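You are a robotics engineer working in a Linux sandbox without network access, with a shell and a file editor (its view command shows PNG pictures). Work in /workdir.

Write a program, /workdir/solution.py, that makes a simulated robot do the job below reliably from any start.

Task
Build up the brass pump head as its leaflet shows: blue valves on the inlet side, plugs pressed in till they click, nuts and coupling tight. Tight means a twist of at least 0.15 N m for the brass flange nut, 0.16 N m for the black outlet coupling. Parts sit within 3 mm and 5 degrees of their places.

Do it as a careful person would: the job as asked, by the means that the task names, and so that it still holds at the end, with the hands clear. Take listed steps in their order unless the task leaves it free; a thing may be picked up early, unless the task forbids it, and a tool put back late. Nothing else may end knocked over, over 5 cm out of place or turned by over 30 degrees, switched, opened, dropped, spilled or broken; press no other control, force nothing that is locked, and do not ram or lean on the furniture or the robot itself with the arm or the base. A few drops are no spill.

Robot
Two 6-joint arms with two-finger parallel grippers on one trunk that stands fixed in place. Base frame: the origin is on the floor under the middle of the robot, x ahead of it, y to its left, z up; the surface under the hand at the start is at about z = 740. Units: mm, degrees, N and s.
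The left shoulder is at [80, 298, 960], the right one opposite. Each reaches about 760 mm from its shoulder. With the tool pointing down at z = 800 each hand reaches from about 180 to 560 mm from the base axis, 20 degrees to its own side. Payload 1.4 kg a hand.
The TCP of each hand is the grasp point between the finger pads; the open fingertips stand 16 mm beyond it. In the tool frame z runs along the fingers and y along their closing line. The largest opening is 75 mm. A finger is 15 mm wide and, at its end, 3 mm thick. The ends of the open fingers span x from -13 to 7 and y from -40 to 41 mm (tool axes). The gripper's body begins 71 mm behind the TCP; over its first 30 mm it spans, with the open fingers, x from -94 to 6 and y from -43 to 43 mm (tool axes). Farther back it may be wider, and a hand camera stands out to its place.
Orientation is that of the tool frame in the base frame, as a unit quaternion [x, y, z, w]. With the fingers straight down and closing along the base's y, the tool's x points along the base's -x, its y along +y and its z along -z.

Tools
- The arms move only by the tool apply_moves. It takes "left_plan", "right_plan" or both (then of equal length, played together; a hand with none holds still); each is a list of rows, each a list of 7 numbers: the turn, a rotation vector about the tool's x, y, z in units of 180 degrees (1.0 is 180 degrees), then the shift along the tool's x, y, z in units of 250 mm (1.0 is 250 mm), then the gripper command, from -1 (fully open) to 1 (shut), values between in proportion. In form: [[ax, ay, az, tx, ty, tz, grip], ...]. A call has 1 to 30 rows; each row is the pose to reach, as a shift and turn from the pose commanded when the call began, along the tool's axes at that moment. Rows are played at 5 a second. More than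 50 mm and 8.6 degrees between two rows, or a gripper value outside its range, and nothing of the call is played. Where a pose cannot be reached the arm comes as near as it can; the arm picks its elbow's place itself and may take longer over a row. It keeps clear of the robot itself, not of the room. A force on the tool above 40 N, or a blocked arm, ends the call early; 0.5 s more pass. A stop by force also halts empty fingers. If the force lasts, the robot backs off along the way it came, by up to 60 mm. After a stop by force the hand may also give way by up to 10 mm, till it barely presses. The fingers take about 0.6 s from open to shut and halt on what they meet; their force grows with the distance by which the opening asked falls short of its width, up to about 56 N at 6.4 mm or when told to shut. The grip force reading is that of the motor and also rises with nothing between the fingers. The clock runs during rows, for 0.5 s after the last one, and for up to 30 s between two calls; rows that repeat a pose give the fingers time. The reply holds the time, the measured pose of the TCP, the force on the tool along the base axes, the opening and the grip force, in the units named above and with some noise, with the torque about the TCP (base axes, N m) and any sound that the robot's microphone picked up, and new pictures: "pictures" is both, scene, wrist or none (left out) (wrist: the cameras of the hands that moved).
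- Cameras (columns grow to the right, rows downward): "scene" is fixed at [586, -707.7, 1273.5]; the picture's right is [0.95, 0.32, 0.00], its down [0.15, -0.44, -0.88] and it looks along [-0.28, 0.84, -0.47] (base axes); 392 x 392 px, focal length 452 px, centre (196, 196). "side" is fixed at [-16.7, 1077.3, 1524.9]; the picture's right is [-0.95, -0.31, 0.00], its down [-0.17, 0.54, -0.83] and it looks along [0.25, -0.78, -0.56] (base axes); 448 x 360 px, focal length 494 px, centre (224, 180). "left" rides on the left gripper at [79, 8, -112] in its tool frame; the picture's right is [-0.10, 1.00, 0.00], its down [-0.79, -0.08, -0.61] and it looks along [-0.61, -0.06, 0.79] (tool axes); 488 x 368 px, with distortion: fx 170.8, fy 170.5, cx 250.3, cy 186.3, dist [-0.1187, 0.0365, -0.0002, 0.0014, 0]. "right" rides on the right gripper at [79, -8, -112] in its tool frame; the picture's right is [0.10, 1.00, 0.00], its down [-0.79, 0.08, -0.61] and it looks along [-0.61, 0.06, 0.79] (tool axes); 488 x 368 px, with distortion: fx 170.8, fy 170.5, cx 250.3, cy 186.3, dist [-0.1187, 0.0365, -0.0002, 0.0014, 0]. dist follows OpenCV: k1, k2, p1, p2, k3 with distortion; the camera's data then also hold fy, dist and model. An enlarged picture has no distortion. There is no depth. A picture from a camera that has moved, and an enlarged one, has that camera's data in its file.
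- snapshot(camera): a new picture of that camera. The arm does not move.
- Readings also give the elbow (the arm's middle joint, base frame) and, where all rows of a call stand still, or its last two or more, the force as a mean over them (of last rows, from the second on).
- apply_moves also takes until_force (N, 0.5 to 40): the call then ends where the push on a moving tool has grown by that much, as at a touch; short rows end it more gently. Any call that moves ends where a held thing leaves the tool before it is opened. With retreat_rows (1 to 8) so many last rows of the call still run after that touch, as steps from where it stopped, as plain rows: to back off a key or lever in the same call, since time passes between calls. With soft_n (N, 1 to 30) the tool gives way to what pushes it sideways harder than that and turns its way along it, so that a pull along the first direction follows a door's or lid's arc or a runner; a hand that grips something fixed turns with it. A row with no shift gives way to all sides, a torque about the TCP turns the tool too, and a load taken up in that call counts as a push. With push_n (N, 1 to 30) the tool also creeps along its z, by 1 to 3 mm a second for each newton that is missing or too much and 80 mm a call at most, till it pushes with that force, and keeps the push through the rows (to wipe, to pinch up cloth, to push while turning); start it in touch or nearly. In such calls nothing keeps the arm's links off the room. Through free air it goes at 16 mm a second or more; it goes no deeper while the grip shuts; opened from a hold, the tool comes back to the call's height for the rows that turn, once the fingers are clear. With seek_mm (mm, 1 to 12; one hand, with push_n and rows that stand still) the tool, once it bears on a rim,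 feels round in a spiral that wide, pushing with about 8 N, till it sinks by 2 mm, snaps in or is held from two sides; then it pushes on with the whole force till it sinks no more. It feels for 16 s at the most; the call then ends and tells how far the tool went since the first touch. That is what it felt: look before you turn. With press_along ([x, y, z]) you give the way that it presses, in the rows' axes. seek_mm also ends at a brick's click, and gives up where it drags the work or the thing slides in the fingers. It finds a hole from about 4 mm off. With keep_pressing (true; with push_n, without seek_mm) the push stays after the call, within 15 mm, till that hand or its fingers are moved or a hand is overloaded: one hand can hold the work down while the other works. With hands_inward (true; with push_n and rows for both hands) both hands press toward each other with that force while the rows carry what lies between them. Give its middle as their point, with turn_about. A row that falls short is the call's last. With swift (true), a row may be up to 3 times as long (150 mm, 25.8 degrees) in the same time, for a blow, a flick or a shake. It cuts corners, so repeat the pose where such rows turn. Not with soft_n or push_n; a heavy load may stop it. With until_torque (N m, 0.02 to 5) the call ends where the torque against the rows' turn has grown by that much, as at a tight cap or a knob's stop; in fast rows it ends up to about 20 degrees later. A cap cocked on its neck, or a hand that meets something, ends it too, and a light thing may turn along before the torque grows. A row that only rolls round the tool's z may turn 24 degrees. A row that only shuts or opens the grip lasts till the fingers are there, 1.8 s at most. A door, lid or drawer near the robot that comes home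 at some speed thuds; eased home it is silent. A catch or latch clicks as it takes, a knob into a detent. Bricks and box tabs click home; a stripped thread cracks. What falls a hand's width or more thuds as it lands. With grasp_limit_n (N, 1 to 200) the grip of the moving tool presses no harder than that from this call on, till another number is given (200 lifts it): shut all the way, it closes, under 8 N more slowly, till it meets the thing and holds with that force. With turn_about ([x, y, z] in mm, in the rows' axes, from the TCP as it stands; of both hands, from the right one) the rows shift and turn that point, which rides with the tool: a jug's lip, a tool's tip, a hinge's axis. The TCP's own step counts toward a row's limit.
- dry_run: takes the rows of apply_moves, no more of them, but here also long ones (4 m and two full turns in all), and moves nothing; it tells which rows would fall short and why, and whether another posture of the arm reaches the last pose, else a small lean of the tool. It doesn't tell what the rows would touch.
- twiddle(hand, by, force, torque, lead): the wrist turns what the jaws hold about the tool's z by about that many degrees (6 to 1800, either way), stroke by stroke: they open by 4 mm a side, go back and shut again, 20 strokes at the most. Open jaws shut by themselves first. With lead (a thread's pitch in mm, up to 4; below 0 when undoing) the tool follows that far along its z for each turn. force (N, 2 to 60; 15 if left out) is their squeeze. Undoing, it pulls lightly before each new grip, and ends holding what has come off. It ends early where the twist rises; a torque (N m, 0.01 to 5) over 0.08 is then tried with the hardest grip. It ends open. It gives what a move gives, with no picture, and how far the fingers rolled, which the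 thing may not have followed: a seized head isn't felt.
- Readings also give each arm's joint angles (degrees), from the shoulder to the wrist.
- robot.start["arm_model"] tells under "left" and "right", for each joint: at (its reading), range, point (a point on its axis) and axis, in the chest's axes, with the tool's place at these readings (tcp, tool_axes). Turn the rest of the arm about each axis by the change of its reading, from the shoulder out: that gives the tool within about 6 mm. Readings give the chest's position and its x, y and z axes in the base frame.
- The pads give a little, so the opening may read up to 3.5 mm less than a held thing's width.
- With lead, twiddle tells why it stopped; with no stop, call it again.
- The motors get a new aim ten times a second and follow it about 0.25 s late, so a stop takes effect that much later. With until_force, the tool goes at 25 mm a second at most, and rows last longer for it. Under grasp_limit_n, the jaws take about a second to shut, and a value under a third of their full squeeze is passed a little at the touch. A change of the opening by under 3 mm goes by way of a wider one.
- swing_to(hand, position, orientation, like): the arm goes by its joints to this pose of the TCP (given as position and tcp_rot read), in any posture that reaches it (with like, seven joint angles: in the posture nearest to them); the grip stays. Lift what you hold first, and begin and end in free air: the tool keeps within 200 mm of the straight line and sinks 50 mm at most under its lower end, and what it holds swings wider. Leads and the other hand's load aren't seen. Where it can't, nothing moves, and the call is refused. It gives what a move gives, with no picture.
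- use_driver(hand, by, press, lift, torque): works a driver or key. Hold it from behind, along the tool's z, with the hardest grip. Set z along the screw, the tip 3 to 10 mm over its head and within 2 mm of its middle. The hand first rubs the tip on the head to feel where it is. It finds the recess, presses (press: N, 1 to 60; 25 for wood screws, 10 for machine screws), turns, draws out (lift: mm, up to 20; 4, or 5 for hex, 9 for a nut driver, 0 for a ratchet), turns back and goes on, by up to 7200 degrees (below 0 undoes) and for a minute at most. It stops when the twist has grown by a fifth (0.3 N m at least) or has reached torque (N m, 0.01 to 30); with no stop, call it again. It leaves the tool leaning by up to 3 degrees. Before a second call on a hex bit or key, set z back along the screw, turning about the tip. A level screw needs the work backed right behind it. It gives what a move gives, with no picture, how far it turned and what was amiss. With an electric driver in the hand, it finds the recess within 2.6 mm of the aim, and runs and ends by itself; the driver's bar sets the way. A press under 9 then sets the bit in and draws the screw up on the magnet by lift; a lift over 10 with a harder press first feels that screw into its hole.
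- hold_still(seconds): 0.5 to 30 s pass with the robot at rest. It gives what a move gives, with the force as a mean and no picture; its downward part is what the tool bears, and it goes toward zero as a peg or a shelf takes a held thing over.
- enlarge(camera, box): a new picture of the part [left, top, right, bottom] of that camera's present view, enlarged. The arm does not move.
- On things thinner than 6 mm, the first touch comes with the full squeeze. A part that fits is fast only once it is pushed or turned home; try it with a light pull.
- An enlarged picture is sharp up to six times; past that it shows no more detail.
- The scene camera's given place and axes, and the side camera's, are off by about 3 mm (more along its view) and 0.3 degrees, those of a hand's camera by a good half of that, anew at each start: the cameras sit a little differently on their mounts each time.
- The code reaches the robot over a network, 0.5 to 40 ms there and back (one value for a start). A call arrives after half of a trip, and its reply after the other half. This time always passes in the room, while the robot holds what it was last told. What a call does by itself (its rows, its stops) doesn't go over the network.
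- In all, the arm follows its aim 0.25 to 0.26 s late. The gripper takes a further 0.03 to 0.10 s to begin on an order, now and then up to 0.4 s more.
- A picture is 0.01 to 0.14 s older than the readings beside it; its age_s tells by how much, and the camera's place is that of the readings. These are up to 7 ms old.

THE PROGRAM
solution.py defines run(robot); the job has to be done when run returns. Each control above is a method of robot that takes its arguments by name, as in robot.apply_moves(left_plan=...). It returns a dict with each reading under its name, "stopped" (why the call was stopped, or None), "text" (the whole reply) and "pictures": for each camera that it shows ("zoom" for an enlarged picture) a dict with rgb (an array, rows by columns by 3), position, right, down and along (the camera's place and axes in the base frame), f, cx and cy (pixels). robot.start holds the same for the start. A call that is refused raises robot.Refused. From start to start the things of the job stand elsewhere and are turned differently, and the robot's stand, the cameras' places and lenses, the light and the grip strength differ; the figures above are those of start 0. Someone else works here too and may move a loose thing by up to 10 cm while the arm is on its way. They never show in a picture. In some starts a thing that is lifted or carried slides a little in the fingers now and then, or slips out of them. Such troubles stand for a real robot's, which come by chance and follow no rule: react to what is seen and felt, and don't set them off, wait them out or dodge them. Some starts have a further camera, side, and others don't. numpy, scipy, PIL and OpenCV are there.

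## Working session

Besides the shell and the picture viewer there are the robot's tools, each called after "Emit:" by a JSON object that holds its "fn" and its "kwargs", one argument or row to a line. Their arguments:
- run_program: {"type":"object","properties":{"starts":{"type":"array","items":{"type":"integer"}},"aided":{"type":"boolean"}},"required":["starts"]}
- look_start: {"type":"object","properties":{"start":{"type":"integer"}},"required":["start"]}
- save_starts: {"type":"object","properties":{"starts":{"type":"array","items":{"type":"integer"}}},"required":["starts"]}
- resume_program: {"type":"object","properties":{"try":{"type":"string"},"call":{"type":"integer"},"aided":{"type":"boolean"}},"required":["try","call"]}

Start 0 reads:
t: 0.0
left_position: [342.4, 266.7, 992.7]
left_tcp_rot: [0.003, 1.0, 0.003, 0.001]
left_wrist_force: [-0.5, -0.4, -0.4]
left_ft_torque: [0.02, 0.0, -0.01]
left_width: 74.9
left_finger_force: 0.0
left_joint angles: [6.1, 12.3, 0.0, 88.0, 79.6, 90.5, 5.8]
left_elbow: [135.9, 292.0, 1217.9]
right_position: [270.0, -6.3, 993.5]
right_tcp_rot: [-0.01, 1.0, 0.003, -0.003]
right_wrist_force: [-0.3, 0.3, 0.2]
right_ft_torque: [0.01, -0.02, 0.03]
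right_width: 74.9
right_finger_force: 0.1
right_joint angles: [49.0, 26.8, 0.0, 68.3, 84.8, 89.5, 47.9]
right_elbow: [150.8, -194.9, 1196.0]
chest position: [-0.0, 0.1, 960.0]
chest axes: [[1.0, 0.0, 0.0], [0.0, 1.0, 0.0], [0.0, 0.0, 1.0]]
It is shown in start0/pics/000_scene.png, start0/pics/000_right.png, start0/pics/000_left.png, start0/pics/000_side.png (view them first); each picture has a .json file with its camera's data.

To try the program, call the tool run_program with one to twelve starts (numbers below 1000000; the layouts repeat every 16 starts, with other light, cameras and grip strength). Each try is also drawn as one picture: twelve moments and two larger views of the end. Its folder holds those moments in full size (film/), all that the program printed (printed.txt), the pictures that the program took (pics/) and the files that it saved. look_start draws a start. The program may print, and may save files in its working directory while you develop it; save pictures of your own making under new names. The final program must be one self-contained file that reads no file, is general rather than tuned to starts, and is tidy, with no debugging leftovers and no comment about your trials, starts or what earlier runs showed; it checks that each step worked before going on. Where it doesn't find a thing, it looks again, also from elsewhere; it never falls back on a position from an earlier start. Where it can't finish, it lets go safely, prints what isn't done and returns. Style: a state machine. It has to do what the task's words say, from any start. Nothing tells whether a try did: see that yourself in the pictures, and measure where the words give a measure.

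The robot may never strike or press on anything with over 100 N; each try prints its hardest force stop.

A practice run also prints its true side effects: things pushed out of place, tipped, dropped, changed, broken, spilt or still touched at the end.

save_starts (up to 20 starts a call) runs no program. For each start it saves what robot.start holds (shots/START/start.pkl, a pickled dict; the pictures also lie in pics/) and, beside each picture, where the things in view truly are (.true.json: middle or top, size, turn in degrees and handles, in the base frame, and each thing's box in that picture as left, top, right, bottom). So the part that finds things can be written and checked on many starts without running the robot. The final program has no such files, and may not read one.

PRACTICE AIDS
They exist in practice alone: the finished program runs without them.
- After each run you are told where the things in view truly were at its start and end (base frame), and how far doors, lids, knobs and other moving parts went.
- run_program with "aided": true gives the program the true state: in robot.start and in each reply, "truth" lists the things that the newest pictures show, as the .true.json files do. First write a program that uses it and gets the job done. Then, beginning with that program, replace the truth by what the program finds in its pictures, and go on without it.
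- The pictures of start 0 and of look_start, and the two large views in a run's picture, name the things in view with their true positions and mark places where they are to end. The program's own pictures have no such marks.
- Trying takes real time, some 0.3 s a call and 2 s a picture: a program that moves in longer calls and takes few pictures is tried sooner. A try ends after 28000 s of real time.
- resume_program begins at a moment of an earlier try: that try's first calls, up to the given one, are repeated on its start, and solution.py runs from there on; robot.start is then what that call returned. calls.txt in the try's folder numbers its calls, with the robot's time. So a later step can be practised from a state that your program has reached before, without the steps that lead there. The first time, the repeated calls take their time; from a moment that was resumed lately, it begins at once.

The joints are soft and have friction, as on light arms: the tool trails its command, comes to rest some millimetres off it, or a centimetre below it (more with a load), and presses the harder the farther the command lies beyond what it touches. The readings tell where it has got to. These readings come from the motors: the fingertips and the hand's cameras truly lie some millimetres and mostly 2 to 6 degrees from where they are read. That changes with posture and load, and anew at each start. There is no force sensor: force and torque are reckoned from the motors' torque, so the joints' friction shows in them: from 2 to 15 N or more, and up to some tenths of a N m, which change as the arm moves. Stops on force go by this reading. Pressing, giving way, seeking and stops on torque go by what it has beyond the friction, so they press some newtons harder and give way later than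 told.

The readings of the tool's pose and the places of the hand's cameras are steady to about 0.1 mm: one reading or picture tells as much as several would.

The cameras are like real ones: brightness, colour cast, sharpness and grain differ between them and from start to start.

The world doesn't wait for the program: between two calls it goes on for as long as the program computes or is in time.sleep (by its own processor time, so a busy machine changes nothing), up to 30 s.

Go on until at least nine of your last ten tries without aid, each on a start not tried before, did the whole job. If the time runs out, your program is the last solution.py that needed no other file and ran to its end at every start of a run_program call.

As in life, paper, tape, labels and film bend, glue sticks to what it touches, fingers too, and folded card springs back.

```bash
cd /workdir; ls -laR . | head -50; cat start0/pics/*.json; nproc; free -g; python3 -c "import cv2, scipy, numpy; print(cv2.__version__, scipy.__version__, numpy.__version__)"; pip list 2>/dev/null | head -80
```

```text
.:
total 16
drwxr-xr-x  4 agent agent 4096 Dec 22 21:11 .
drwxr-xr-x 22 root  root  4096 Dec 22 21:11 ..
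drwxr-xr-x  2 agent agent 4096 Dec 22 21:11 pics
drwxr-xr-x  3 agent agent 4096 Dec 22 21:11 start0

./pics:
total 8
drwxr-xr-x 2 agent agent 4096 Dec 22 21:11 .
drwxr-xr-x 4 agent agent 4096 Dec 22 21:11 ..

./start0:
total 12
drwxr-xr-x 3 agent agent 4096 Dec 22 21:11 .
drwxr-xr-x 4 agent agent 4096 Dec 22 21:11 ..
drwxr-xr-x 2 agent agent 4096 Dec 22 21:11 pics

./start0/pics:
total 1116
drwxr-xr-x 2 agent agent   4096 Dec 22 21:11 .
drwxr-xr-x 3 agent agent   4096 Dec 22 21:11 ..
-rw-r--r-- 1 agent agent    276 Jan  1  1970 000_left.json
-rw-r--r-- 1 agent agent 305885 Jan  1  1970 000_left.png
-rw-r--r-- 1 agent agent    273 Jan  1  1970 000_right.json
-rw-r--r-- 1 agent agent 265853 Jan  1  1970 000_right.png
-rw-r--r-- 1 agent agent    196 Jan  1  1970 000_scene.json
-rw-r--r-- 1 agent agent 246739 Jan  1  1970 000_scene.png
-rw-r--r-- 1 agent agent    196 Jan  1  1970 000_side.json
-rw-r--r-- 1 agent agent 294545 Jan  1  1970 000_side.png
{"position": [263.6, 274.1, 1105.9], "right": [0.1057, 0.9944, 0.0098], "down": [0.7851, -0.0895, 0.6129], "along": [0.6103, -0.0572, -0.7901], "f": 170.8, "cx": 250.3, "cy": 186.3, "fy": 170.5, "dist": [-0.1187, 0.0365, -0.0002, 0.0014, 0], "model": "radial", "age_s": 0.088}{"position": [192.2, -16.6, 1106.3], "right": [-0.1131, 0.9935, 0.0102], "down": [0.7897, 0.0837, 0.6079], "along": [0.6031, 0.0768, -0.794], "f": 170.8, "cx": 250.3, "cy": 186.3, "fy": 170.5, "dist": [-0.1187, 0.0365, -0.0002, 0.0014, 0], "model": "radial", "age_s": 0.07}{"position": [586.0, -707.7, 1273.5], "right": [0.9491, 0.3151, 0.0], "down": [0.1474, -0.4441, -0.8838], "along": [-0.2785, 0.8387, -0.4679], "f": 452.2, "cx": 196.0, "cy": 196.0, "age_s": 0.094}{"position": [-16.7, 1077.3, 1524.9], "right": [-0.9512, -0.3085, 0.0], "down": [-0.1743, 0.5375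, -0.8251], "along": [0.2546, -0.7848, -0.565], "f": 494.5, "cx": 224.0, "cy": 180.0, "age_s": 0.08}2
               total        used        free      shared  buff/cache   available
Mem:               3           0           3           0           0           3
Swap:              0           0           0
4.12.0 1.16.1 2.3.5
```

View /workdir/start0/pics/000_scene.png

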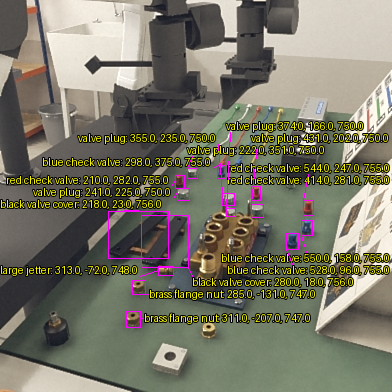

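View /workdir/start0/pics/000_right.png

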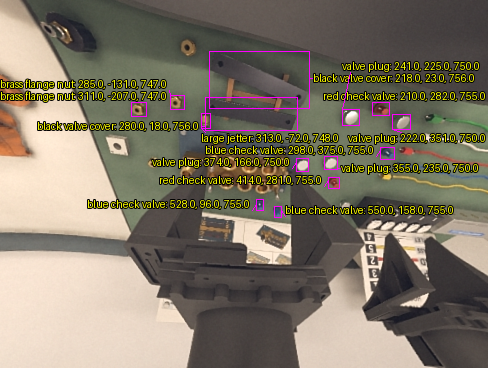

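View /workdir/start0/pics/000_left.png

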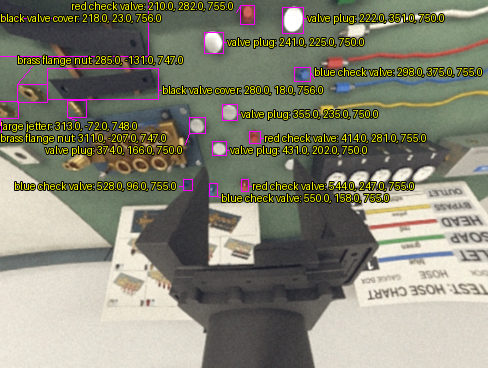

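View /workdir/start0/pics/000_side.png

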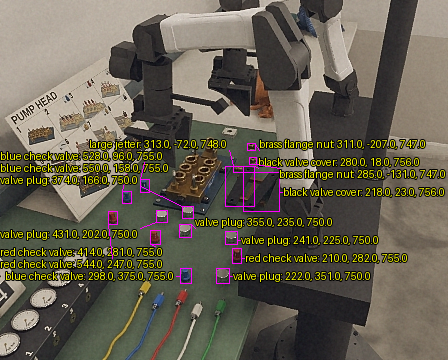

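Emit:
{"fn": "save_starts", "kwargs": {
  "starts": [0,1,2,3,4,5,6,7,8,9,10,11,12,13,14,15]
}}

```text
shots/0: start.pkl, pics/000_scene.true.json, pics/000_right.true.json, pics/000_left.true.json, pics/000_side.true.json
shots/1: start.pkl, pics/000_scene.true.json, pics/000_right.true.json, pics/000_left.true.json, pics/000_side.true.json
shots/2: start.pkl, pics/000_scene.true.json, pics/000_right.true.json, pics/000_left.true.json, pics/000_side.true.json
shots/3: start.pkl, pics/000_scene.true.json, pics/000_right.true.json, pics/000_left.true.json, pics/000_side.true.json
shots/4: start.pkl, pics/000_scene.true.json, pics/000_right.true.json, pics/000_left.true.json, pics/000_side.true.json
shots/5: start.pkl, pics/000_scene.true.json, pics/000_right.true.json, pics/000_left.true.json, pics/000_side.true.json
shots/6: start.pkl, pics/000_scene.true.json, pics/000_right.true.json, pics/000_left.true.json, pics/000_side.true.json
shots/7: start.pkl, pics/000_scene.true.json, pics/000_right.true.json, pics/000_left.true.json, pics/000_side.true.json
shots/8: start.pkl, pics/000_scene.true.json, pics/000_right.true.json, pics/000_left.true.json, pics/000_side.true.json
shots/9: start.pkl, pics/000_scene.true.json, pics/000_right.true.json, pics/000_left.true.json, pics/000_side.true.json
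shots/10: start.pkl, pics/000_scene.true.json, pics/000_right.true.json, pics/000_left.true.json, pics/000_side.true.json
shots/11: start.pkl, pics/000_scene.true.json, pics/000_right.true.json, pics/000_left.true.json, pics/000_side.true.json
shots/12: start.pkl, pics/000_scene.true.json, pics/000_right.true.json, pics/000_left.true.json, pics/000_side.true.json
shots/13: start.pkl, pics/000_scene.true.json, pics/000_right.true.json, pics/000_left.true.json, pics/000_side.true.json
shots/14: start.pkl, pics/000_scene.true.json, pics/000_right.true.json, pics/000_left.true.json, pics/000_side.true.json
shots/15: start.pkl, pics/000_scene.true.json, pics/000_right.true.json, pics/000_left.true.json, pics/000_side.true.json
```

```bash
cd /workdir; ls -R shots | head -40; cat shots/0/pics/*scene*.true.json
```

```text
shots:
0
1
10
11
12
13
14
15
2
3
4
5
6
7
8
9

shots/0:
pics
start.pkl

shots/0/pics:
000_left.json
000_left.png
000_left.true.json
000_right.json
000_right.png
000_right.true.json
000_scene.json
000_scene.png
000_scene.true.json
000_side.json
000_side.png
000_side.true.json

shots/1:
pics
start.pkl

{"time_s": 0.0, "things": [{"name": "blue check valve", "centre": [298.0, 375.0, 755.0], "size": [22.0, 22.0, 30.0], "yaw": 116.0, "tilt": 0, "foot_top_z": [740.0, 770.0], "box": [217, 165, 225, 178]}, {"name": "blue check valve", "centre": [550.0, 158.0, 755.0], "size": [22.0, 22.0, 30.0], "yaw": -54.0, "tilt": 0, "foot_top_z": [740.0, 770.0], "box": [301, 220, 312, 235]}, {"name": "blue check valve", "centre": [528.0, 96.0, 755.0], "size": [22.0, 22.0, 30.0], "yaw": 72.0, "tilt": 0, "foot_top_z": [740.0, 770.0], "box": [286, 233, 298, 249]}, {"name": "black valve cover", "centre": [218.0, 23.0, 756.0], "size": [180.0, 30.0, 8.0], "yaw": -99.0, "tilt": 0, "foot_top_z":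 [752.0, 760.0], "box": [108, 211, 168, 258]}, {"name": "red check valve", "centre": [210.0, 282.0, 755.0], "size": [22.0, 22.0, 30.0], "yaw": -57.0, "tilt": 0, "foot_top_z": [740.0, 770.0], "box": [175, 175, 184, 188]}, {"name": "red check valve", "centre": [414.0, 281.0, 755.0], "size": [22.0, 22.0, 30.0], "yaw": -163.0, "tilt": 0, "foot_top_z": [740.0, 770.0], "box": [251, 186, 260, 200]}, {"name": "red check valve", "centre": [544.0, 247.0, 755.0], "size": [22.0, 22.0, 30.0], "yaw": 145.0, "tilt": 0, "foot_top_z": [740.0, 770.0], "box": [303, 200, 313, 215]}, {"name": "black valve cover", "centre": [280.0, 18.0, 756.0], "size": [180.0, 30.0, 8.0], "yaw": -90.0, "tilt": 0, "foot_top_z": [752.0, 760.0], "box": [141, 215, 188, 267]}, {"name": "large jetter", "centre": [313.0, -72.0, 748.0], "size": [16.0, 16.0, 26.0], "yaw": 98.0, "tilt": 90, "foot_top_z": [738.0, 757.0], "box": [158, 266, 173, 275]}, {"name": "valve plug", "centre": [222.0, 351.0, 750.0], "size": [28.0, 27.0, 20.0], "yaw": 9.0, "tilt": 0, "foot_top_z": [740.0, 760.0], "box": [187, 168, 197, 178]}, {"name": "valve plug", "centre": [431.0, 202.0, 750.0], "size": [28.0, 27.0, 20.0], "yaw": -95.0, "tilt": 0, "foot_top_z": [740.0, 760.0], "box": [251, 204, 263, 217]}, {"name": "valve plug", "centre": [355.0, 235.0, 750.0], "size": [28.0, 27.0, 20.0], "yaw": -10.0, "tilt": 0, "foot_top_z": [740.0, 760.0], "box": [222, 193, 234, 205]}, {"name": "brass flange nut", "centre": [311.0, -207.0, 747.0], "size": [23.0, 22.0, 14.0], "yaw": 9.0, "tilt": 0, "foot_top_z": [740.0, 754.0], "box": [126, 311, 140, 327]}, {"name": "brass flange nut", "centre": [285.0, -131.0, 747.0], "size": [23.0, 22.0, 14.0], "yaw": 53.0, "tilt": 0, "foot_top_z": [740.0, 754.0], "box": [132, 280, 145, 294]}, {"name": "valve plug", "centre":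 [241.0, 225.0, 750.0], "size": [28.0, 27.0, 20.0], "yaw": -159.0, "tilt": 0, "foot_top_z": [740.0, 760.0], "box": [177, 188, 189, 200]}, {"name": "valve plug", "centre": [374.0, 166.0, 750.0], "size": [28.0, 27.0, 20.0], "yaw": -115.0, "tilt": 0, "foot_top_z": [740.0, 760.0], "box": [226, 208, 235, 216]}]}
```

```bash
cd /workdir; cat > /tmp/a.py <<'E'
import pickle, json, glob
s=pickle.load(open('shots/0/start.pkl','rb'))
for k,v in s.items():
    if k=='pictures':
        for c,p in v.items(): print(c,{a:(b.shape if a=='rgb' else b) for a,b in p.items()})
    else: print(k,v)
for st in range(16):
    seen={}
    for f in glob.glob(f'shots/{st}/pics/*.true.json'):
        d=json.load(open(f))
        for t in d['things']:
            t=dict(t); t.pop('box',None)
            seen[(t['name'],tuple(t.get('centre',t.get('top',[]))))]=t
    if st<3:
        print('---',st, d.keys())
        for k in sorted(seen): print(seen[k])
E
python3 /tmp/a.py
cat > solution.py <<'E'
import numpy as np
def run(robot):
    print(robot.start['text'])
    robot.enlarge(camera='side', box=[0,60,160,220])
    robot.enlarge(camera='scene', box=[170,190,280,300])
    robot.enlarge(camera='side', box=[140,120,290,230])
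    robot.enlarge(camera='scene', box=[20,200,220,392])
    robot.enlarge(camera='left', box=[90,190,280,330])
    robot.enlarge(camera='right', box=[30,0,330,220])
E
```

```text
stopped None
text t: 0.0
left_position: [342.4, 266.7, 992.7]
left_tcp_rot: [0.003, 1.0, 0.003, 0.001]
left_wrist_force: [-0.5, -0.4, -0.4]
left_ft_torque: [0.02, 0.0, -0.01]
left_width: 74.9
left_finger_force: 0.0
left_joint angles: [6.1, 12.3, 0.0, 88.0, 79.6, 90.5, 5.8]
left_elbow: [135.9, 292.0, 1217.9]
right_position: [270.0, -6.3, 993.5]
right_tcp_rot: [-0.01, 1.0, 0.003, -0.003]
right_wrist_force: [-0.3, 0.3, 0.2]
right_ft_torque: [0.01, -0.02, 0.03]
right_width: 74.9
right_finger_force: 0.1
right_joint angles: [49.0, 26.8, 0.0, 68.3, 84.8, 89.5, 47.9]
right_elbow: [150.8, -194.9, 1196.0]
chest position: [-0.0, 0.1, 960.0]
chest axes: [[1.0, 0.0, 0.0], [0.0, 1.0, 0.0], [0.0, 0.0, 1.0]]
t 0.0
left_position [342.4, 266.7, 992.7]
left_tcp_rot [0.003, 1.0, 0.003, 0.001]
left_wrist_force [-0.5, -0.4, -0.4]
left_ft_torque [0.02, 0.0, -0.01]
left_width 74.9
left_finger_force 0.0
left_joint angles [6.1, 12.3, 0.0, 88.0, 79.6, 90.5, 5.8]
left_elbow [135.9, 292.0, 1217.9]
right_position [270.0, -6.3, 993.5]
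right_tcp_rot [-0.01, 1.0, 0.003, -0.003]
right_wrist_force [-0.3, 0.3, 0.2]
right_ft_torque [0.01, -0.02, 0.03]
right_width 74.9
right_finger_force 0.1
right_joint angles [49.0, 26.8, 0.0, 68.3, 84.8, 89.5, 47.9]
right_elbow [150.8, -194.9, 1196.0]
chest position [-0.0, 0.1, 960.0]
chest axes [[1.0, 0.0, 0.0], [0.0, 1.0, 0.0], [0.0, 0.0, 1.0]]
scene {'position': array([ 586. , -707.7, 1273.5]), 'right': array([0.9491, 0.3151, 0.    ]), 'down': array([ 0.1474, -0.4441, -0.8838]), 'along': array([-0.2785,  0.8387, -0.4679]), 'f': 452.2, 'cx': 196.0, 'cy': 196.0, 'age_s': 0.094, 'rgb': (392, 392, 3)}
right {'position': array([ 192.2,  -16.6, 1106.3]), 'right': array([-0.1131,  0.9935,  0.0102]), 'down': array([0.7897, 0.0837, 0.6079]), 'along': array([ 0.6031,  0.0768, -0.794 ]), 'f': 170.8, 'cx': 250.3, 'cy': 186.3, 'fy': 170.5, 'dist': array([-0.1187,  0.0365, -0.0002,  0.0014,  0.    ]), 'model': 'radial', 'age_s': 0.07, 'rgb': (368, 488, 3)}
left {'position': array([ 263.6,  274.1, 1105.9]), 'right': array([0.1057, 0.9944, 0.0098]), 'down': array([ 0.7851, -0.0895,  0.6129]), 'along': array([ 0.6103, -0.0572, -0.7901]), 'f': 170.8, 'cx': 250.3, 'cy': 186.3, 'fy': 170.5, 'dist': array([-0.1187,  0.0365, -0.0002,  0.0014,  0.    ]), 'model': 'radial', 'age_s': 0.088, 'rgb': (368, 488, 3)}
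side {'position': array([ -16.7, 1077.3, 1524.9]), 'right': array([-0.9512, -0.3085,  0.    ]), 'down': array([-0.1743,  0.5375, -0.8251]), 'along': array([ 0.2546, -0.7848, -0.565 ]), 'f': 494.5, 'cx': 224.0, 'cy': 180.0, 'age_s': 0.08, 'rgb': (360, 448, 3)}
arm_model {'left': {'at': [6.09, 12.26, 0.0, 88.04, 79.61, 90.45, 5.77], 'range': [[-148.0, 173.0], [-88.0, 118.0], [0.0, 0.0], [2.0, 175.0], [-88.0, 88.0], [2.0, 178.0], [-118.0, 118.0]], 'point': [[60.0, 300.0, -40.9], [79.9, 297.9, 0.0], [79.9, 297.9, 0.0], [135.6, 291.9, 258.0], [386.0, 265.2, 273.2], [425.4, 261.0, 199.3], [386.2, 265.5, 163.9]], 'axis': [[0.0, 0.0, -1.0], [0.1061, 0.9944, 0.0], [0.0, 0.0, 0.0], [0.1061, 0.9944, 0.0], [0.1061, 0.9944, 0.0], [0.9944, -0.1061, 0.0015], [-0.0023, -0.0077, 1.0]], 'slides': [False, False, False, False, False, False, False], 'tcp': [342.5, 266.7, 32.8], 'tool_axes': [[-1.0, 0.0055, -0.0023], [0.0055, 1.0, 0.0077], [0.0023, 0.0077, -1.0]]}, 'right': {'at': [49.01, 26.81, 0.0, 68.34, 84.75, 89.47, 47.94], 'range': [[-148.0, 173.0], [-88.0, 118.0], [0.0, 0.0], [2.0, 175.0], [-88.0, 88.0], [2.0, 178.0], [-118.0, 118.0]], 'point': [[60.0, -300.0, -40.9], [73.1, -284.9, 0.0], [73.1, -284.9, 0.0], [151.2, -195.0, 235.6], [314.8, -6.7, 273.4], [340.8, 23.2, 199.5], [314.7, -6.4, 164.1]], 'axis': [[0.0, 0.0, 1.0], [-0.7549, 0.6559, 0.0], [0.0, 0.0, 0.0], [-0.7549, 0.6559, 0.0], [-0.7549, 0.6559, 0.0], [-0.6559, -0.7549, -0.0018], [-0.0058, 0.0074, -1.0]], 'slides': [False, False, False, False, False, False, False], 'tcp': [269.9, -6.3, 33.4], 'tool_axes': [[-0.9998, -0.0188, 0.0057], [-0.0187, 0.9998, 0.0075], [-0.0058, 0.0074, -1.0]]}}
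--- 0 dict_keys(['time_s', 'things'])
{'name': 'black valve cover', 'centre': [218.0, 23.0, 756.0], 'size': [180.0, 30.0, 8.0], 'yaw': -99.0, 'tilt': 0, 'foot_top_z': [752.0, 760.0]}
{'name': 'black valve cover', 'centre': [280.0, 18.0, 756.0], 'size': [180.0, 30.0, 8.0], 'yaw': -90.0, 'tilt': 0, 'foot_top_z': [752.0, 760.0]}
{'name': 'blue check valve', 'centre': [298.0, 375.0, 755.0], 'size': [22.0, 22.0, 30.0], 'yaw': 116.0, 'tilt': 0, 'foot_top_z': [740.0, 770.0]}
{'name': 'blue check valve', 'centre': [528.0, 96.0, 755.0], 'size': [22.0, 22.0, 30.0], 'yaw': 72.0, 'tilt': 0, 'foot_top_z': [740.0, 770.0]}
{'name': 'blue check valve', 'centre': [550.0, 158.0, 755.0], 'size': [22.0, 22.0, 30.0], 'yaw': -54.0, 'tilt': 0, 'foot_top_z': [740.0, 770.0]}
{'name': 'brass flange nut', 'centre': [285.0, -131.0, 747.0], 'size': [23.0, 22.0, 14.0], 'yaw': 53.0, 'tilt': 0, 'foot_top_z': [740.0, 754.0]}
{'name': 'brass flange nut', 'centre': [311.0, -207.0, 747.0], 'size': [23.0, 22.0, 14.0], 'yaw': 9.0, 'tilt': 0, 'foot_top_z': [740.0, 754.0]}
{'name': 'large jetter', 'centre': [313.0, -72.0, 748.0], 'size': [16.0, 16.0, 26.0], 'yaw': 98.0, 'tilt': 90, 'foot_top_z': [738.0, 757.0]}
{'name': 'red check valve', 'centre': [210.0, 282.0, 755.0], 'size': [22.0, 22.0, 30.0], 'yaw': -57.0, 'tilt': 0, 'foot_top_z': [740.0, 770.0]}
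{'name': 'red check valve', 'centre': [414.0, 281.0, 755.0], 'size': [22.0, 22.0, 30.0], 'yaw': -163.0, 'tilt': 0, 'foot_top_z': [740.0, 770.0]}
{'name': 'red check valve', 'centre': [544.0, 247.0, 755.0], 'size': [22.0, 22.0, 30.0], 'yaw': 145.0, 'tilt': 0, 'foot_top_z': [740.0, 770.0]}
{'name': 'valve plug', 'centre': [222.0, 351.0, 750.0], 'size': [28.0, 27.0, 20.0], 'yaw': 9.0, 'tilt': 0, 'foot_top_z': [740.0, 760.0]}
{'name': 'valve plug', 'centre': [241.0, 225.0, 750.0], 'size': [28.0, 27.0, 20.0], 'yaw': -159.0, 'tilt': 0, 'foot_top_z': [740.0, 760.0]}
{'name': 'valve plug', 'centre': [355.0, 235.0, 750.0], 'size': [28.0, 27.0, 20.0], 'yaw': -10.0, 'tilt': 0, 'foot_top_z': [740.0, 760.0]}
{'name': 'valve plug', 'centre': [374.0, 166.0, 750.0], 'size': [28.0, 27.0, 20.0], 'yaw': -115.0, 'tilt': 0, 'foot_top_z': [740.0, 760.0]}
{'name': 'valve plug', 'centre': [431.0, 202.0, 750.0], 'size': [28.0, 27.0, 20.0], 'yaw': -95.0, 'tilt': 0, 'foot_top_z': [740.0, 760.0]}
--- 1 dict_keys(['time_s', 'things'])
{'name': 'black valve cover', 'centre': [288.0, 3.0, 752.0], 'size': [180.0, 30.0, 8.0], 'yaw': -86.0, 'tilt': 36, 'foot_top_z': [740.0, 764.0]}
{'name': 'black valve cover', 'centre': [374.0, 16.0, 756.0], 'size': [180.0, 30.0, 8.0], 'yaw': -82.0, 'tilt': 0, 'foot_top_z': [752.0, 760.0]}
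{'name': 'blue check valve', 'centre': [292.0, 180.0, 755.0], 'size': [22.0, 22.0, 30.0], 'yaw': -65.0, 'tilt': 0, 'foot_top_z': [740.0, 770.0]}
{'name': 'blue check valve', 'centre': [506.0, 234.0, 755.0], 'size': [22.0, 22.0, 30.0], 'yaw': 75.0, 'tilt': 0, 'foot_top_z': [740.0, 770.0]}
{'name': 'blue check valve', 'centre': [629.0, 142.0, 755.0], 'size': [22.0, 22.0, 30.0], 'yaw': -62.0, 'tilt': 0, 'foot_top_z': [740.0, 770.0]}
{'name': 'brass flange nut', 'centre': [326.0, -132.0, 747.0], 'size': [23.0, 22.0, 14.0], 'yaw': 69.0, 'tilt': 0, 'foot_top_z': [740.0, 754.0]}
{'name': 'brass flange nut', 'centre': [448.0, -194.0, 747.0], 'size': [23.0, 22.0, 14.0], 'yaw': -160.0, 'tilt': 0, 'foot_top_z': [740.0, 754.0]}
{'name': 'large jetter', 'centre': [532.0, -195.0, 753.0], 'size': [16.0, 16.0, 26.0], 'yaw': -74.0, 'tilt': 0, 'foot_top_z': [740.0, 766.0]}
{'name': 'red check valve', 'centre': [390.0, 154.0, 755.0], 'size': [22.0, 22.0, 30.0], 'yaw': -58.0, 'tilt': 0, 'foot_top_z': [740.0, 770.0]}
{'name': 'red check valve', 'centre': [557.0, 195.0, 755.0], 'size': [22.0, 22.0, 30.0], 'yaw': 131.0, 'tilt': 0, 'foot_top_z': [740.0, 770.0]}
{'name': 'red check valve', 'centre': [621.0, 376.0, 755.0], 'size': [22.0, 22.0, 30.0], 'yaw': -159.0, 'tilt': 0, 'foot_top_z': [740.0, 770.0]}
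{'name': 'valve plug', 'centre': [277.0, 344.0, 750.0], 'size': [28.0, 27.0, 20.0], 'yaw': -129.0, 'tilt': 0, 'foot_top_z': [740.0, 760.0]}
{'name': 'valve plug', 'centre': [332.0, 248.0, 750.0], 'size': [28.0, 27.0, 20.0], 'yaw': -141.0, 'tilt': 0, 'foot_top_z': [740.0, 760.0]}
{'name': 'valve plug', 'centre': [483.0, 348.0, 750.0], 'size': [28.0, 27.0, 20.0], 'yaw': -165.0, 'tilt': 0, 'foot_top_z': [740.0, 760.0]}
{'name': 'valve plug', 'centre': [621.0, 42.0, 750.0], 'size': [28.0, 27.0, 20.0], 'yaw': -143.0, 'tilt': 0, 'foot_top_z': [740.0, 760.0]}
{'name': 'valve plug', 'centre': [682.0, 302.0, 750.0], 'size': [28.0, 27.0, 20.0], 'yaw': -109.0, 'tilt': 0, 'foot_top_z': [740.0, 760.0]}
--- 2 dict_keys(['time_s', 'things'])
{'name': 'black valve cover', 'centre': [220.0, -32.0, 756.0], 'size': [180.0, 30.0, 8.0], 'yaw': -90.0, 'tilt': 0, 'foot_top_z': [752.0, 760.0]}
{'name': 'black valve cover', 'centre': [280.0, -32.0, 756.0], 'size': [180.0, 30.0, 8.0], 'yaw': -90.0, 'tilt': 0, 'foot_top_z': [752.0, 760.0]}
{'name': 'blue check valve', 'centre': [235.0, 285.0, 755.0], 'size': [22.0, 22.0, 30.0], 'yaw': 135.0, 'tilt': 0, 'foot_top_z': [740.0, 770.0]}
{'name': 'blue check valve', 'centre': [378.0, 236.0, 755.0], 'size': [22.0, 22.0, 30.0], 'yaw': -166.0, 'tilt': 0, 'foot_top_z': [740.0, 770.0]}
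{'name': 'blue check valve', 'centre': [466.0, 219.0, 755.0], 'size': [22.0, 22.0, 30.0], 'yaw': 26.0, 'tilt': 0, 'foot_top_z': [740.0, 770.0]}
{'name': 'brass flange nut', 'centre': [259.0, -162.0, 747.0], 'size': [23.0, 22.0, 14.0], 'yaw': 101.0, 'tilt': 0, 'foot_top_z': [740.0, 754.0]}
{'name': 'brass flange nut', 'centre': [314.0, -221.0, 747.0], 'size': [23.0, 22.0, 14.0], 'yaw': -67.0, 'tilt': 0, 'foot_top_z': [740.0, 754.0]}
{'name': 'large jetter', 'centre': [373.0, -221.0, 753.0], 'size': [16.0, 16.0, 26.0], 'yaw': -180.0, 'tilt': 0, 'foot_top_z': [740.0, 766.0]}
{'name': 'red check valve', 'centre': [211.0, 171.0, 755.0], 'size': [22.0, 22.0, 30.0], 'yaw': -149.0, 'tilt': 0, 'foot_top_z': [740.0, 770.0]}
{'name': 'red check valve', 'centre': [514.0, -23.0, 755.0], 'size': [22.0, 22.0, 30.0], 'yaw': 34.0, 'tilt': 0, 'foot_top_z': [740.0, 770.0]}
{'name': 'red check valve', 'centre': [544.0, 24.0, 755.0], 'size': [22.0, 22.0, 30.0], 'yaw': 118.0, 'tilt': 0, 'foot_top_z': [740.0, 770.0]}
{'name': 'valve plug', 'centre': [177.0, 37.0, 750.0], 'size': [28.0, 27.0, 20.0], 'yaw': 2.0, 'tilt': 0, 'foot_top_z': [740.0, 760.0]}
{'name': 'valve plug', 'centre': [219.0, 101.0, 750.0], 'size': [28.0, 27.0, 20.0], 'yaw': -44.0, 'tilt': 0, 'foot_top_z': [740.0, 760.0]}
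{'name': 'valve plug', 'centre': [440.0, 140.0, 750.0], 'size': [28.0, 27.0, 20.0], 'yaw': 112.0, 'tilt': 0, 'foot_top_z': [740.0, 760.0]}
{'name': 'valve plug', 'centre': [447.0, 271.0, 750.0], 'size': [28.0, 27.0, 20.0], 'yaw': -100.0, 'tilt': 0, 'foot_top_z': [740.0, 760.0]}
{'name': 'valve plug', 'centre': [519.0, -92.0, 750.0], 'size': [28.0, 27.0, 20.0], 'yaw': -154.0, 'tilt': 0, 'foot_top_z': [740.0, 760.0]}
```

Emit:
{"fn": "run_program", "kwargs": {
  "starts": [0],
  "aided": true
}}

```text
start 0: the program ran to its end; ended at 0 s after 6 calls; force stops 0; side effects: none; picture: runs/002_start0/film.png
truly, at the start (base frame, mm): blue check valve middle [298.0, 375.0, 755.0], turned 116.0 degrees; blue check valve middle [550.0, 158.0, 755.0], turned -54.0 degrees; blue check valve middle [528.0, 96.0, 755.0], turned 72.0 degrees; black valve cover middle [218.0, 23.0, 756.0], turned -99.0 degrees; red check valve middle [210.0, 282.0, 755.0], turned -57.0 degrees; red check valve middle [414.0, 281.0, 755.0], turned -163.0 degrees; red check valve middle [544.0, 247.0, 755.0], turned 145.0 degrees; black valve cover middle [280.0, 18.0, 756.0], turned -90.0 degrees; large jetter middle [313.0, -72.0, 748.0], turned 98.0 degrees; valve plug middle [222.0, 351.0, 750.0], turned 9.0 degrees; valve plug middle [431.0, 202.0, 750.0], turned -95.0 degrees; valve plug middle [355.0, 235.0, 750.0], turned -10.0 degrees; brass flange nut middle [311.0, -207.0, 747.0], turned 9.0 degrees; brass flange nut middle [285.0, -131.0, 747.0], turned 53.0 degrees; valve plug middle [241.0, 225.0, 750.0], turned -159.0 degrees; valve plug middle [374.0, 166.0, 750.0], turned -115.0 degrees
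truly, at the end (base frame, mm): blue check valve middle [298.0, 375.0, 755.0], turned 116.0 degrees; blue check valve middle [550.0, 158.0, 755.0], turned -54.0 degrees; blue check valve middle [528.0, 96.0, 755.0], turned 72.0 degrees; black valve cover middle [218.0, 23.0, 756.0], turned -99.0 degrees; red check valve middle [210.0, 282.0, 755.0], turned -57.0 degrees; red check valve middle [414.0, 281.0, 755.0], turned -163.0 degrees; red check valve middle [544.0, 247.0, 755.0], turned 145.0 degrees; black valve cover middle [280.0, 18.0, 756.0], turned -90.0 degrees; large jetter middle [313.0, -72.0, 748.0], turned 98.0 degrees; valve plug middle [222.0, 351.0, 750.0], turned 9.0 degrees; valve plug middle [431.0, 202.0, 750.0], turned -95.0 degrees; valve plug middle [355.0, 235.0, 750.0], turned -10.0 degrees; brass flange nut middle [311.0, -207.0, 747.0], turned 9.0 degrees; brass flange nut middle [285.0, -131.0, 747.0], turned 53.0 degrees; valve plug middle [241.0, 225.0, 750.0], turned -159.0 degrees; valve plug middle [374.0, 166.0, 750.0], turned -115.0 degrees
t: 0.0
left_position: [342.4, 266.7, 992.7]
left_tcp_rot: [0.003, 1.0, 0.003, 0.001]
left_wrist_force: [-0.5, -0.4, -0.4]
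left_ft_torque: [0.02, 0.0, -0.01]
left_width: 74.9
left_finger_force: 0.0
left_joint angles: [6.1, 12.3, 0.0, 88.0, 79.6, 90.5, 5.8]
left_elbow: [135.9, 292.0, 1217.9]
right_position: [270.0, -6.3, 993.5]
right_tcp_rot: [-0.01, 1.0, 0.003, -0.003]
right_wrist_force: [-0.3, 0.3, 0.2]
right_ft_torque: [0.01, -0.02, 0.03]
right_width: 74.9
right_finger_force: 0.1
right_joint angles: [49.0, 26.8, 0.0, 68.3, 84.8, 89.5, 47.9]
right_elbow: [150.8, -194.9, 1196.0]
chest position: [-0.0, 0.1, 960.0]
chest axes: [[1.0, 0.0, 0.0], [0.0, 1.0, 0.0], [0.0, 0.0, 1.0]]
```

```bash
cd /workdir; ls -R runs; cat runs/002_start0/calls.txt; cat runs/002_start0/pics/001*.json; python3 -c "
from PIL import Image; import glob
for f in sorted(glob.glob('runs/002_start0/**/*.png',recursive=True)): print(f, Image.open(f).size)"
```

```text
runs:
002_start0

runs/002_start0:
calls.txt
film
film.png
pics
printed.txt
solution.py

runs/002_start0/film:
00_0s.png
01_0s.png
02_0s.png
03_0s.png
04_0s.png
05_0s.png
06_0s.png
07_0s.png
08_0s.png
09_0s.png
10_0s.png
11_0s.png

runs/002_start0/pics:
000_left.json
000_left.png
000_right.json
000_right.png
000_scene.json
000_scene.png
000_side.json
000_side.png
001_zoom.json
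001_zoom.png
002_zoom.json
002_zoom.png
003_zoom.json
003_zoom.png
004_zoom.json
004_zoom.png
005_zoom.json
005_zoom.png
006_zoom.json
006_zoom.png
1 0.1 s enlarge
2 0.1 s enlarge
3 0.1 s enlarge
4 0.1 s enlarge
5 0.2 s enlarge
6 0.2 s enlarge
{"position": [-16.7, 1077.3, 1524.9], "right": [-0.9512, -0.3085, 0.0], "down": [-0.1743, 0.5375, -0.8251], "along": [0.2546, -0.7848, -0.565], "f": 1112.7, "cx": 504.0, "cy": 270.0, "age_s": 0.074}runs/002_start0/film.png (1280, 1000)
runs/002_start0/film/00_0s.png (640, 400)
runs/002_start0/film/01_0s.png (640, 400)
runs/002_start0/film/02_0s.png (640, 400)
runs/002_start0/film/03_0s.png (640, 400)
runs/002_start0/film/04_0s.png (640, 400)
runs/002_start0/film/05_0s.png (640, 400)
runs/002_start0/film/06_0s.png (640, 400)
runs/002_start0/film/07_0s.png (640, 400)
runs/002_start0/film/08_0s.png (640, 400)
runs/002_start0/film/09_0s.png (640, 400)
runs/002_start0/film/10_0s.png (640, 400)
runs/002_start0/film/11_0s.png (640, 400)
runs/002_start0/pics/000_left.png (488, 368)
runs/002_start0/pics/000_right.png (488, 368)
runs/002_start0/pics/000_scene.png (392, 392)
runs/002_start0/pics/000_side.png (448, 360)
runs/002_start0/pics/001_zoom.png (448, 360)
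runs/002_start0/pics/002_zoom.png (392, 392)
runs/002_start0/pics/003_zoom.png (448, 360)
runs/002_start0/pics/004_zoom.png (392, 392)
runs/002_start0/pics/005_zoom.png (488, 372)
runs/002_start0/pics/006_zoom.png (488, 372)
```

View /workdir/runs/002_start0/film.png

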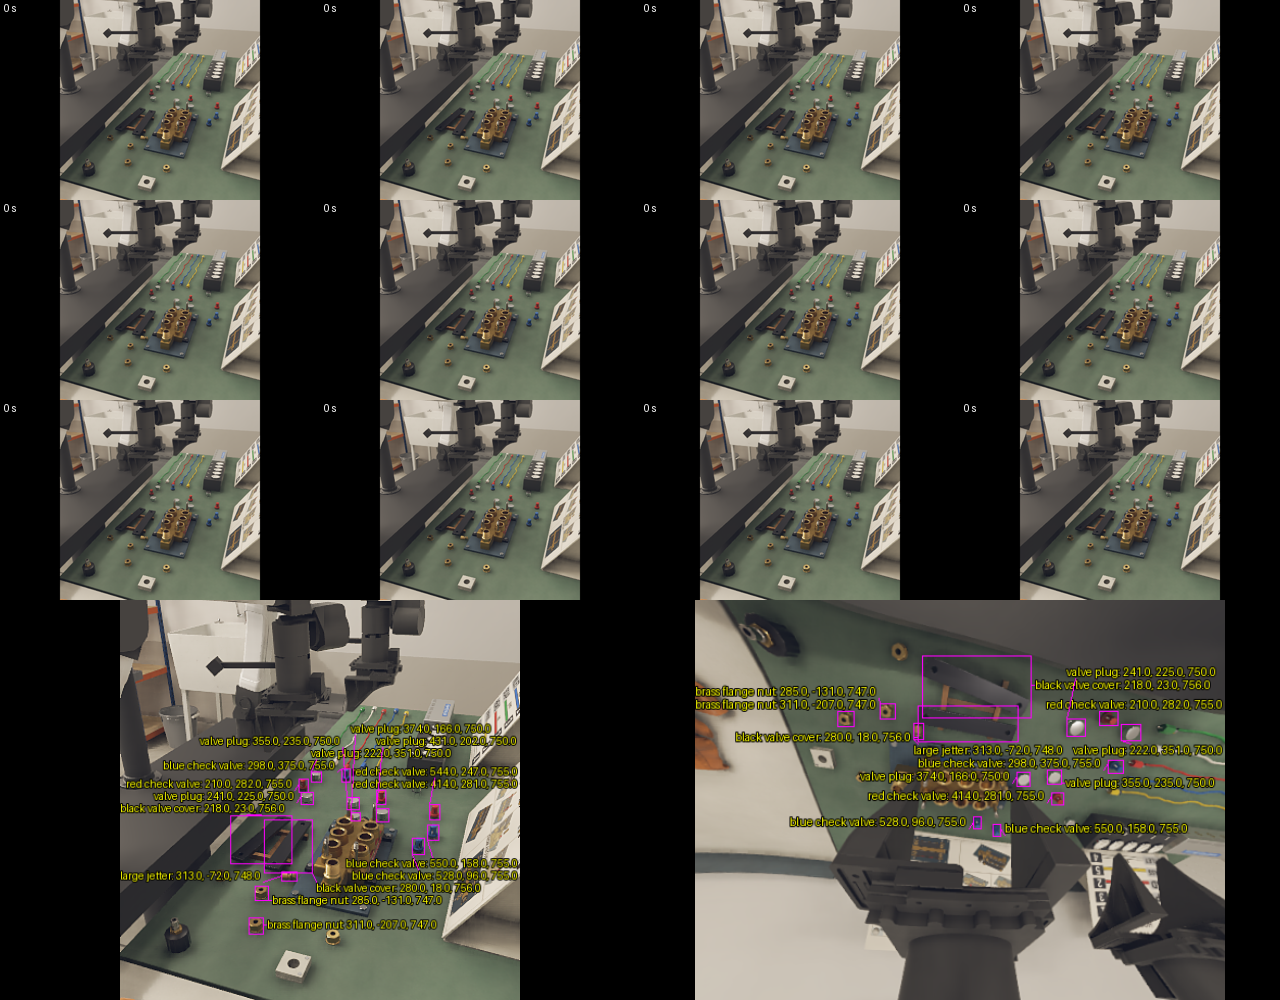

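```bash
cd /workdir; mkdir -p tools view; cat > tools/mont.py <<'E'
import sys
from PIL import Image, ImageDraw
def mont(files, out, cols=3, scale=1.0):
    ims=[Image.open(f).convert('RGB') for f in files]
    w=int(max(i.width for i in ims)*scale); h=int(max(i.height for i in ims)*scale)
    rows=(len(ims)+cols-1)//cols
    M=Image.new('RGB',(w*min(cols,len(ims)),h*rows))
    for k,(i,f) in enumerate(zip(ims,files)):
        i=i.resize((int(i.width*scale),int(i.height*scale)),Image.LANCZOS)
        ImageDraw.Draw(i).text((2,2),'/'.join(f.split('/')[-3:]).replace('pics/','').replace('.png',''),fill=(255,255,0))
        M.paste(i,((k%cols)*w,(k//cols)*h))
    M.save(out)
if __name__=='__main__':
    mont(sys.argv[4:], sys.argv[1], int(sys.argv[2]), float(sys.argv[3]))
E
python3 tools/mont.py view/a.png 3 1.2 runs/002_start0/pics/00[1-6]_zoom.png
```

```text
(no output)
```

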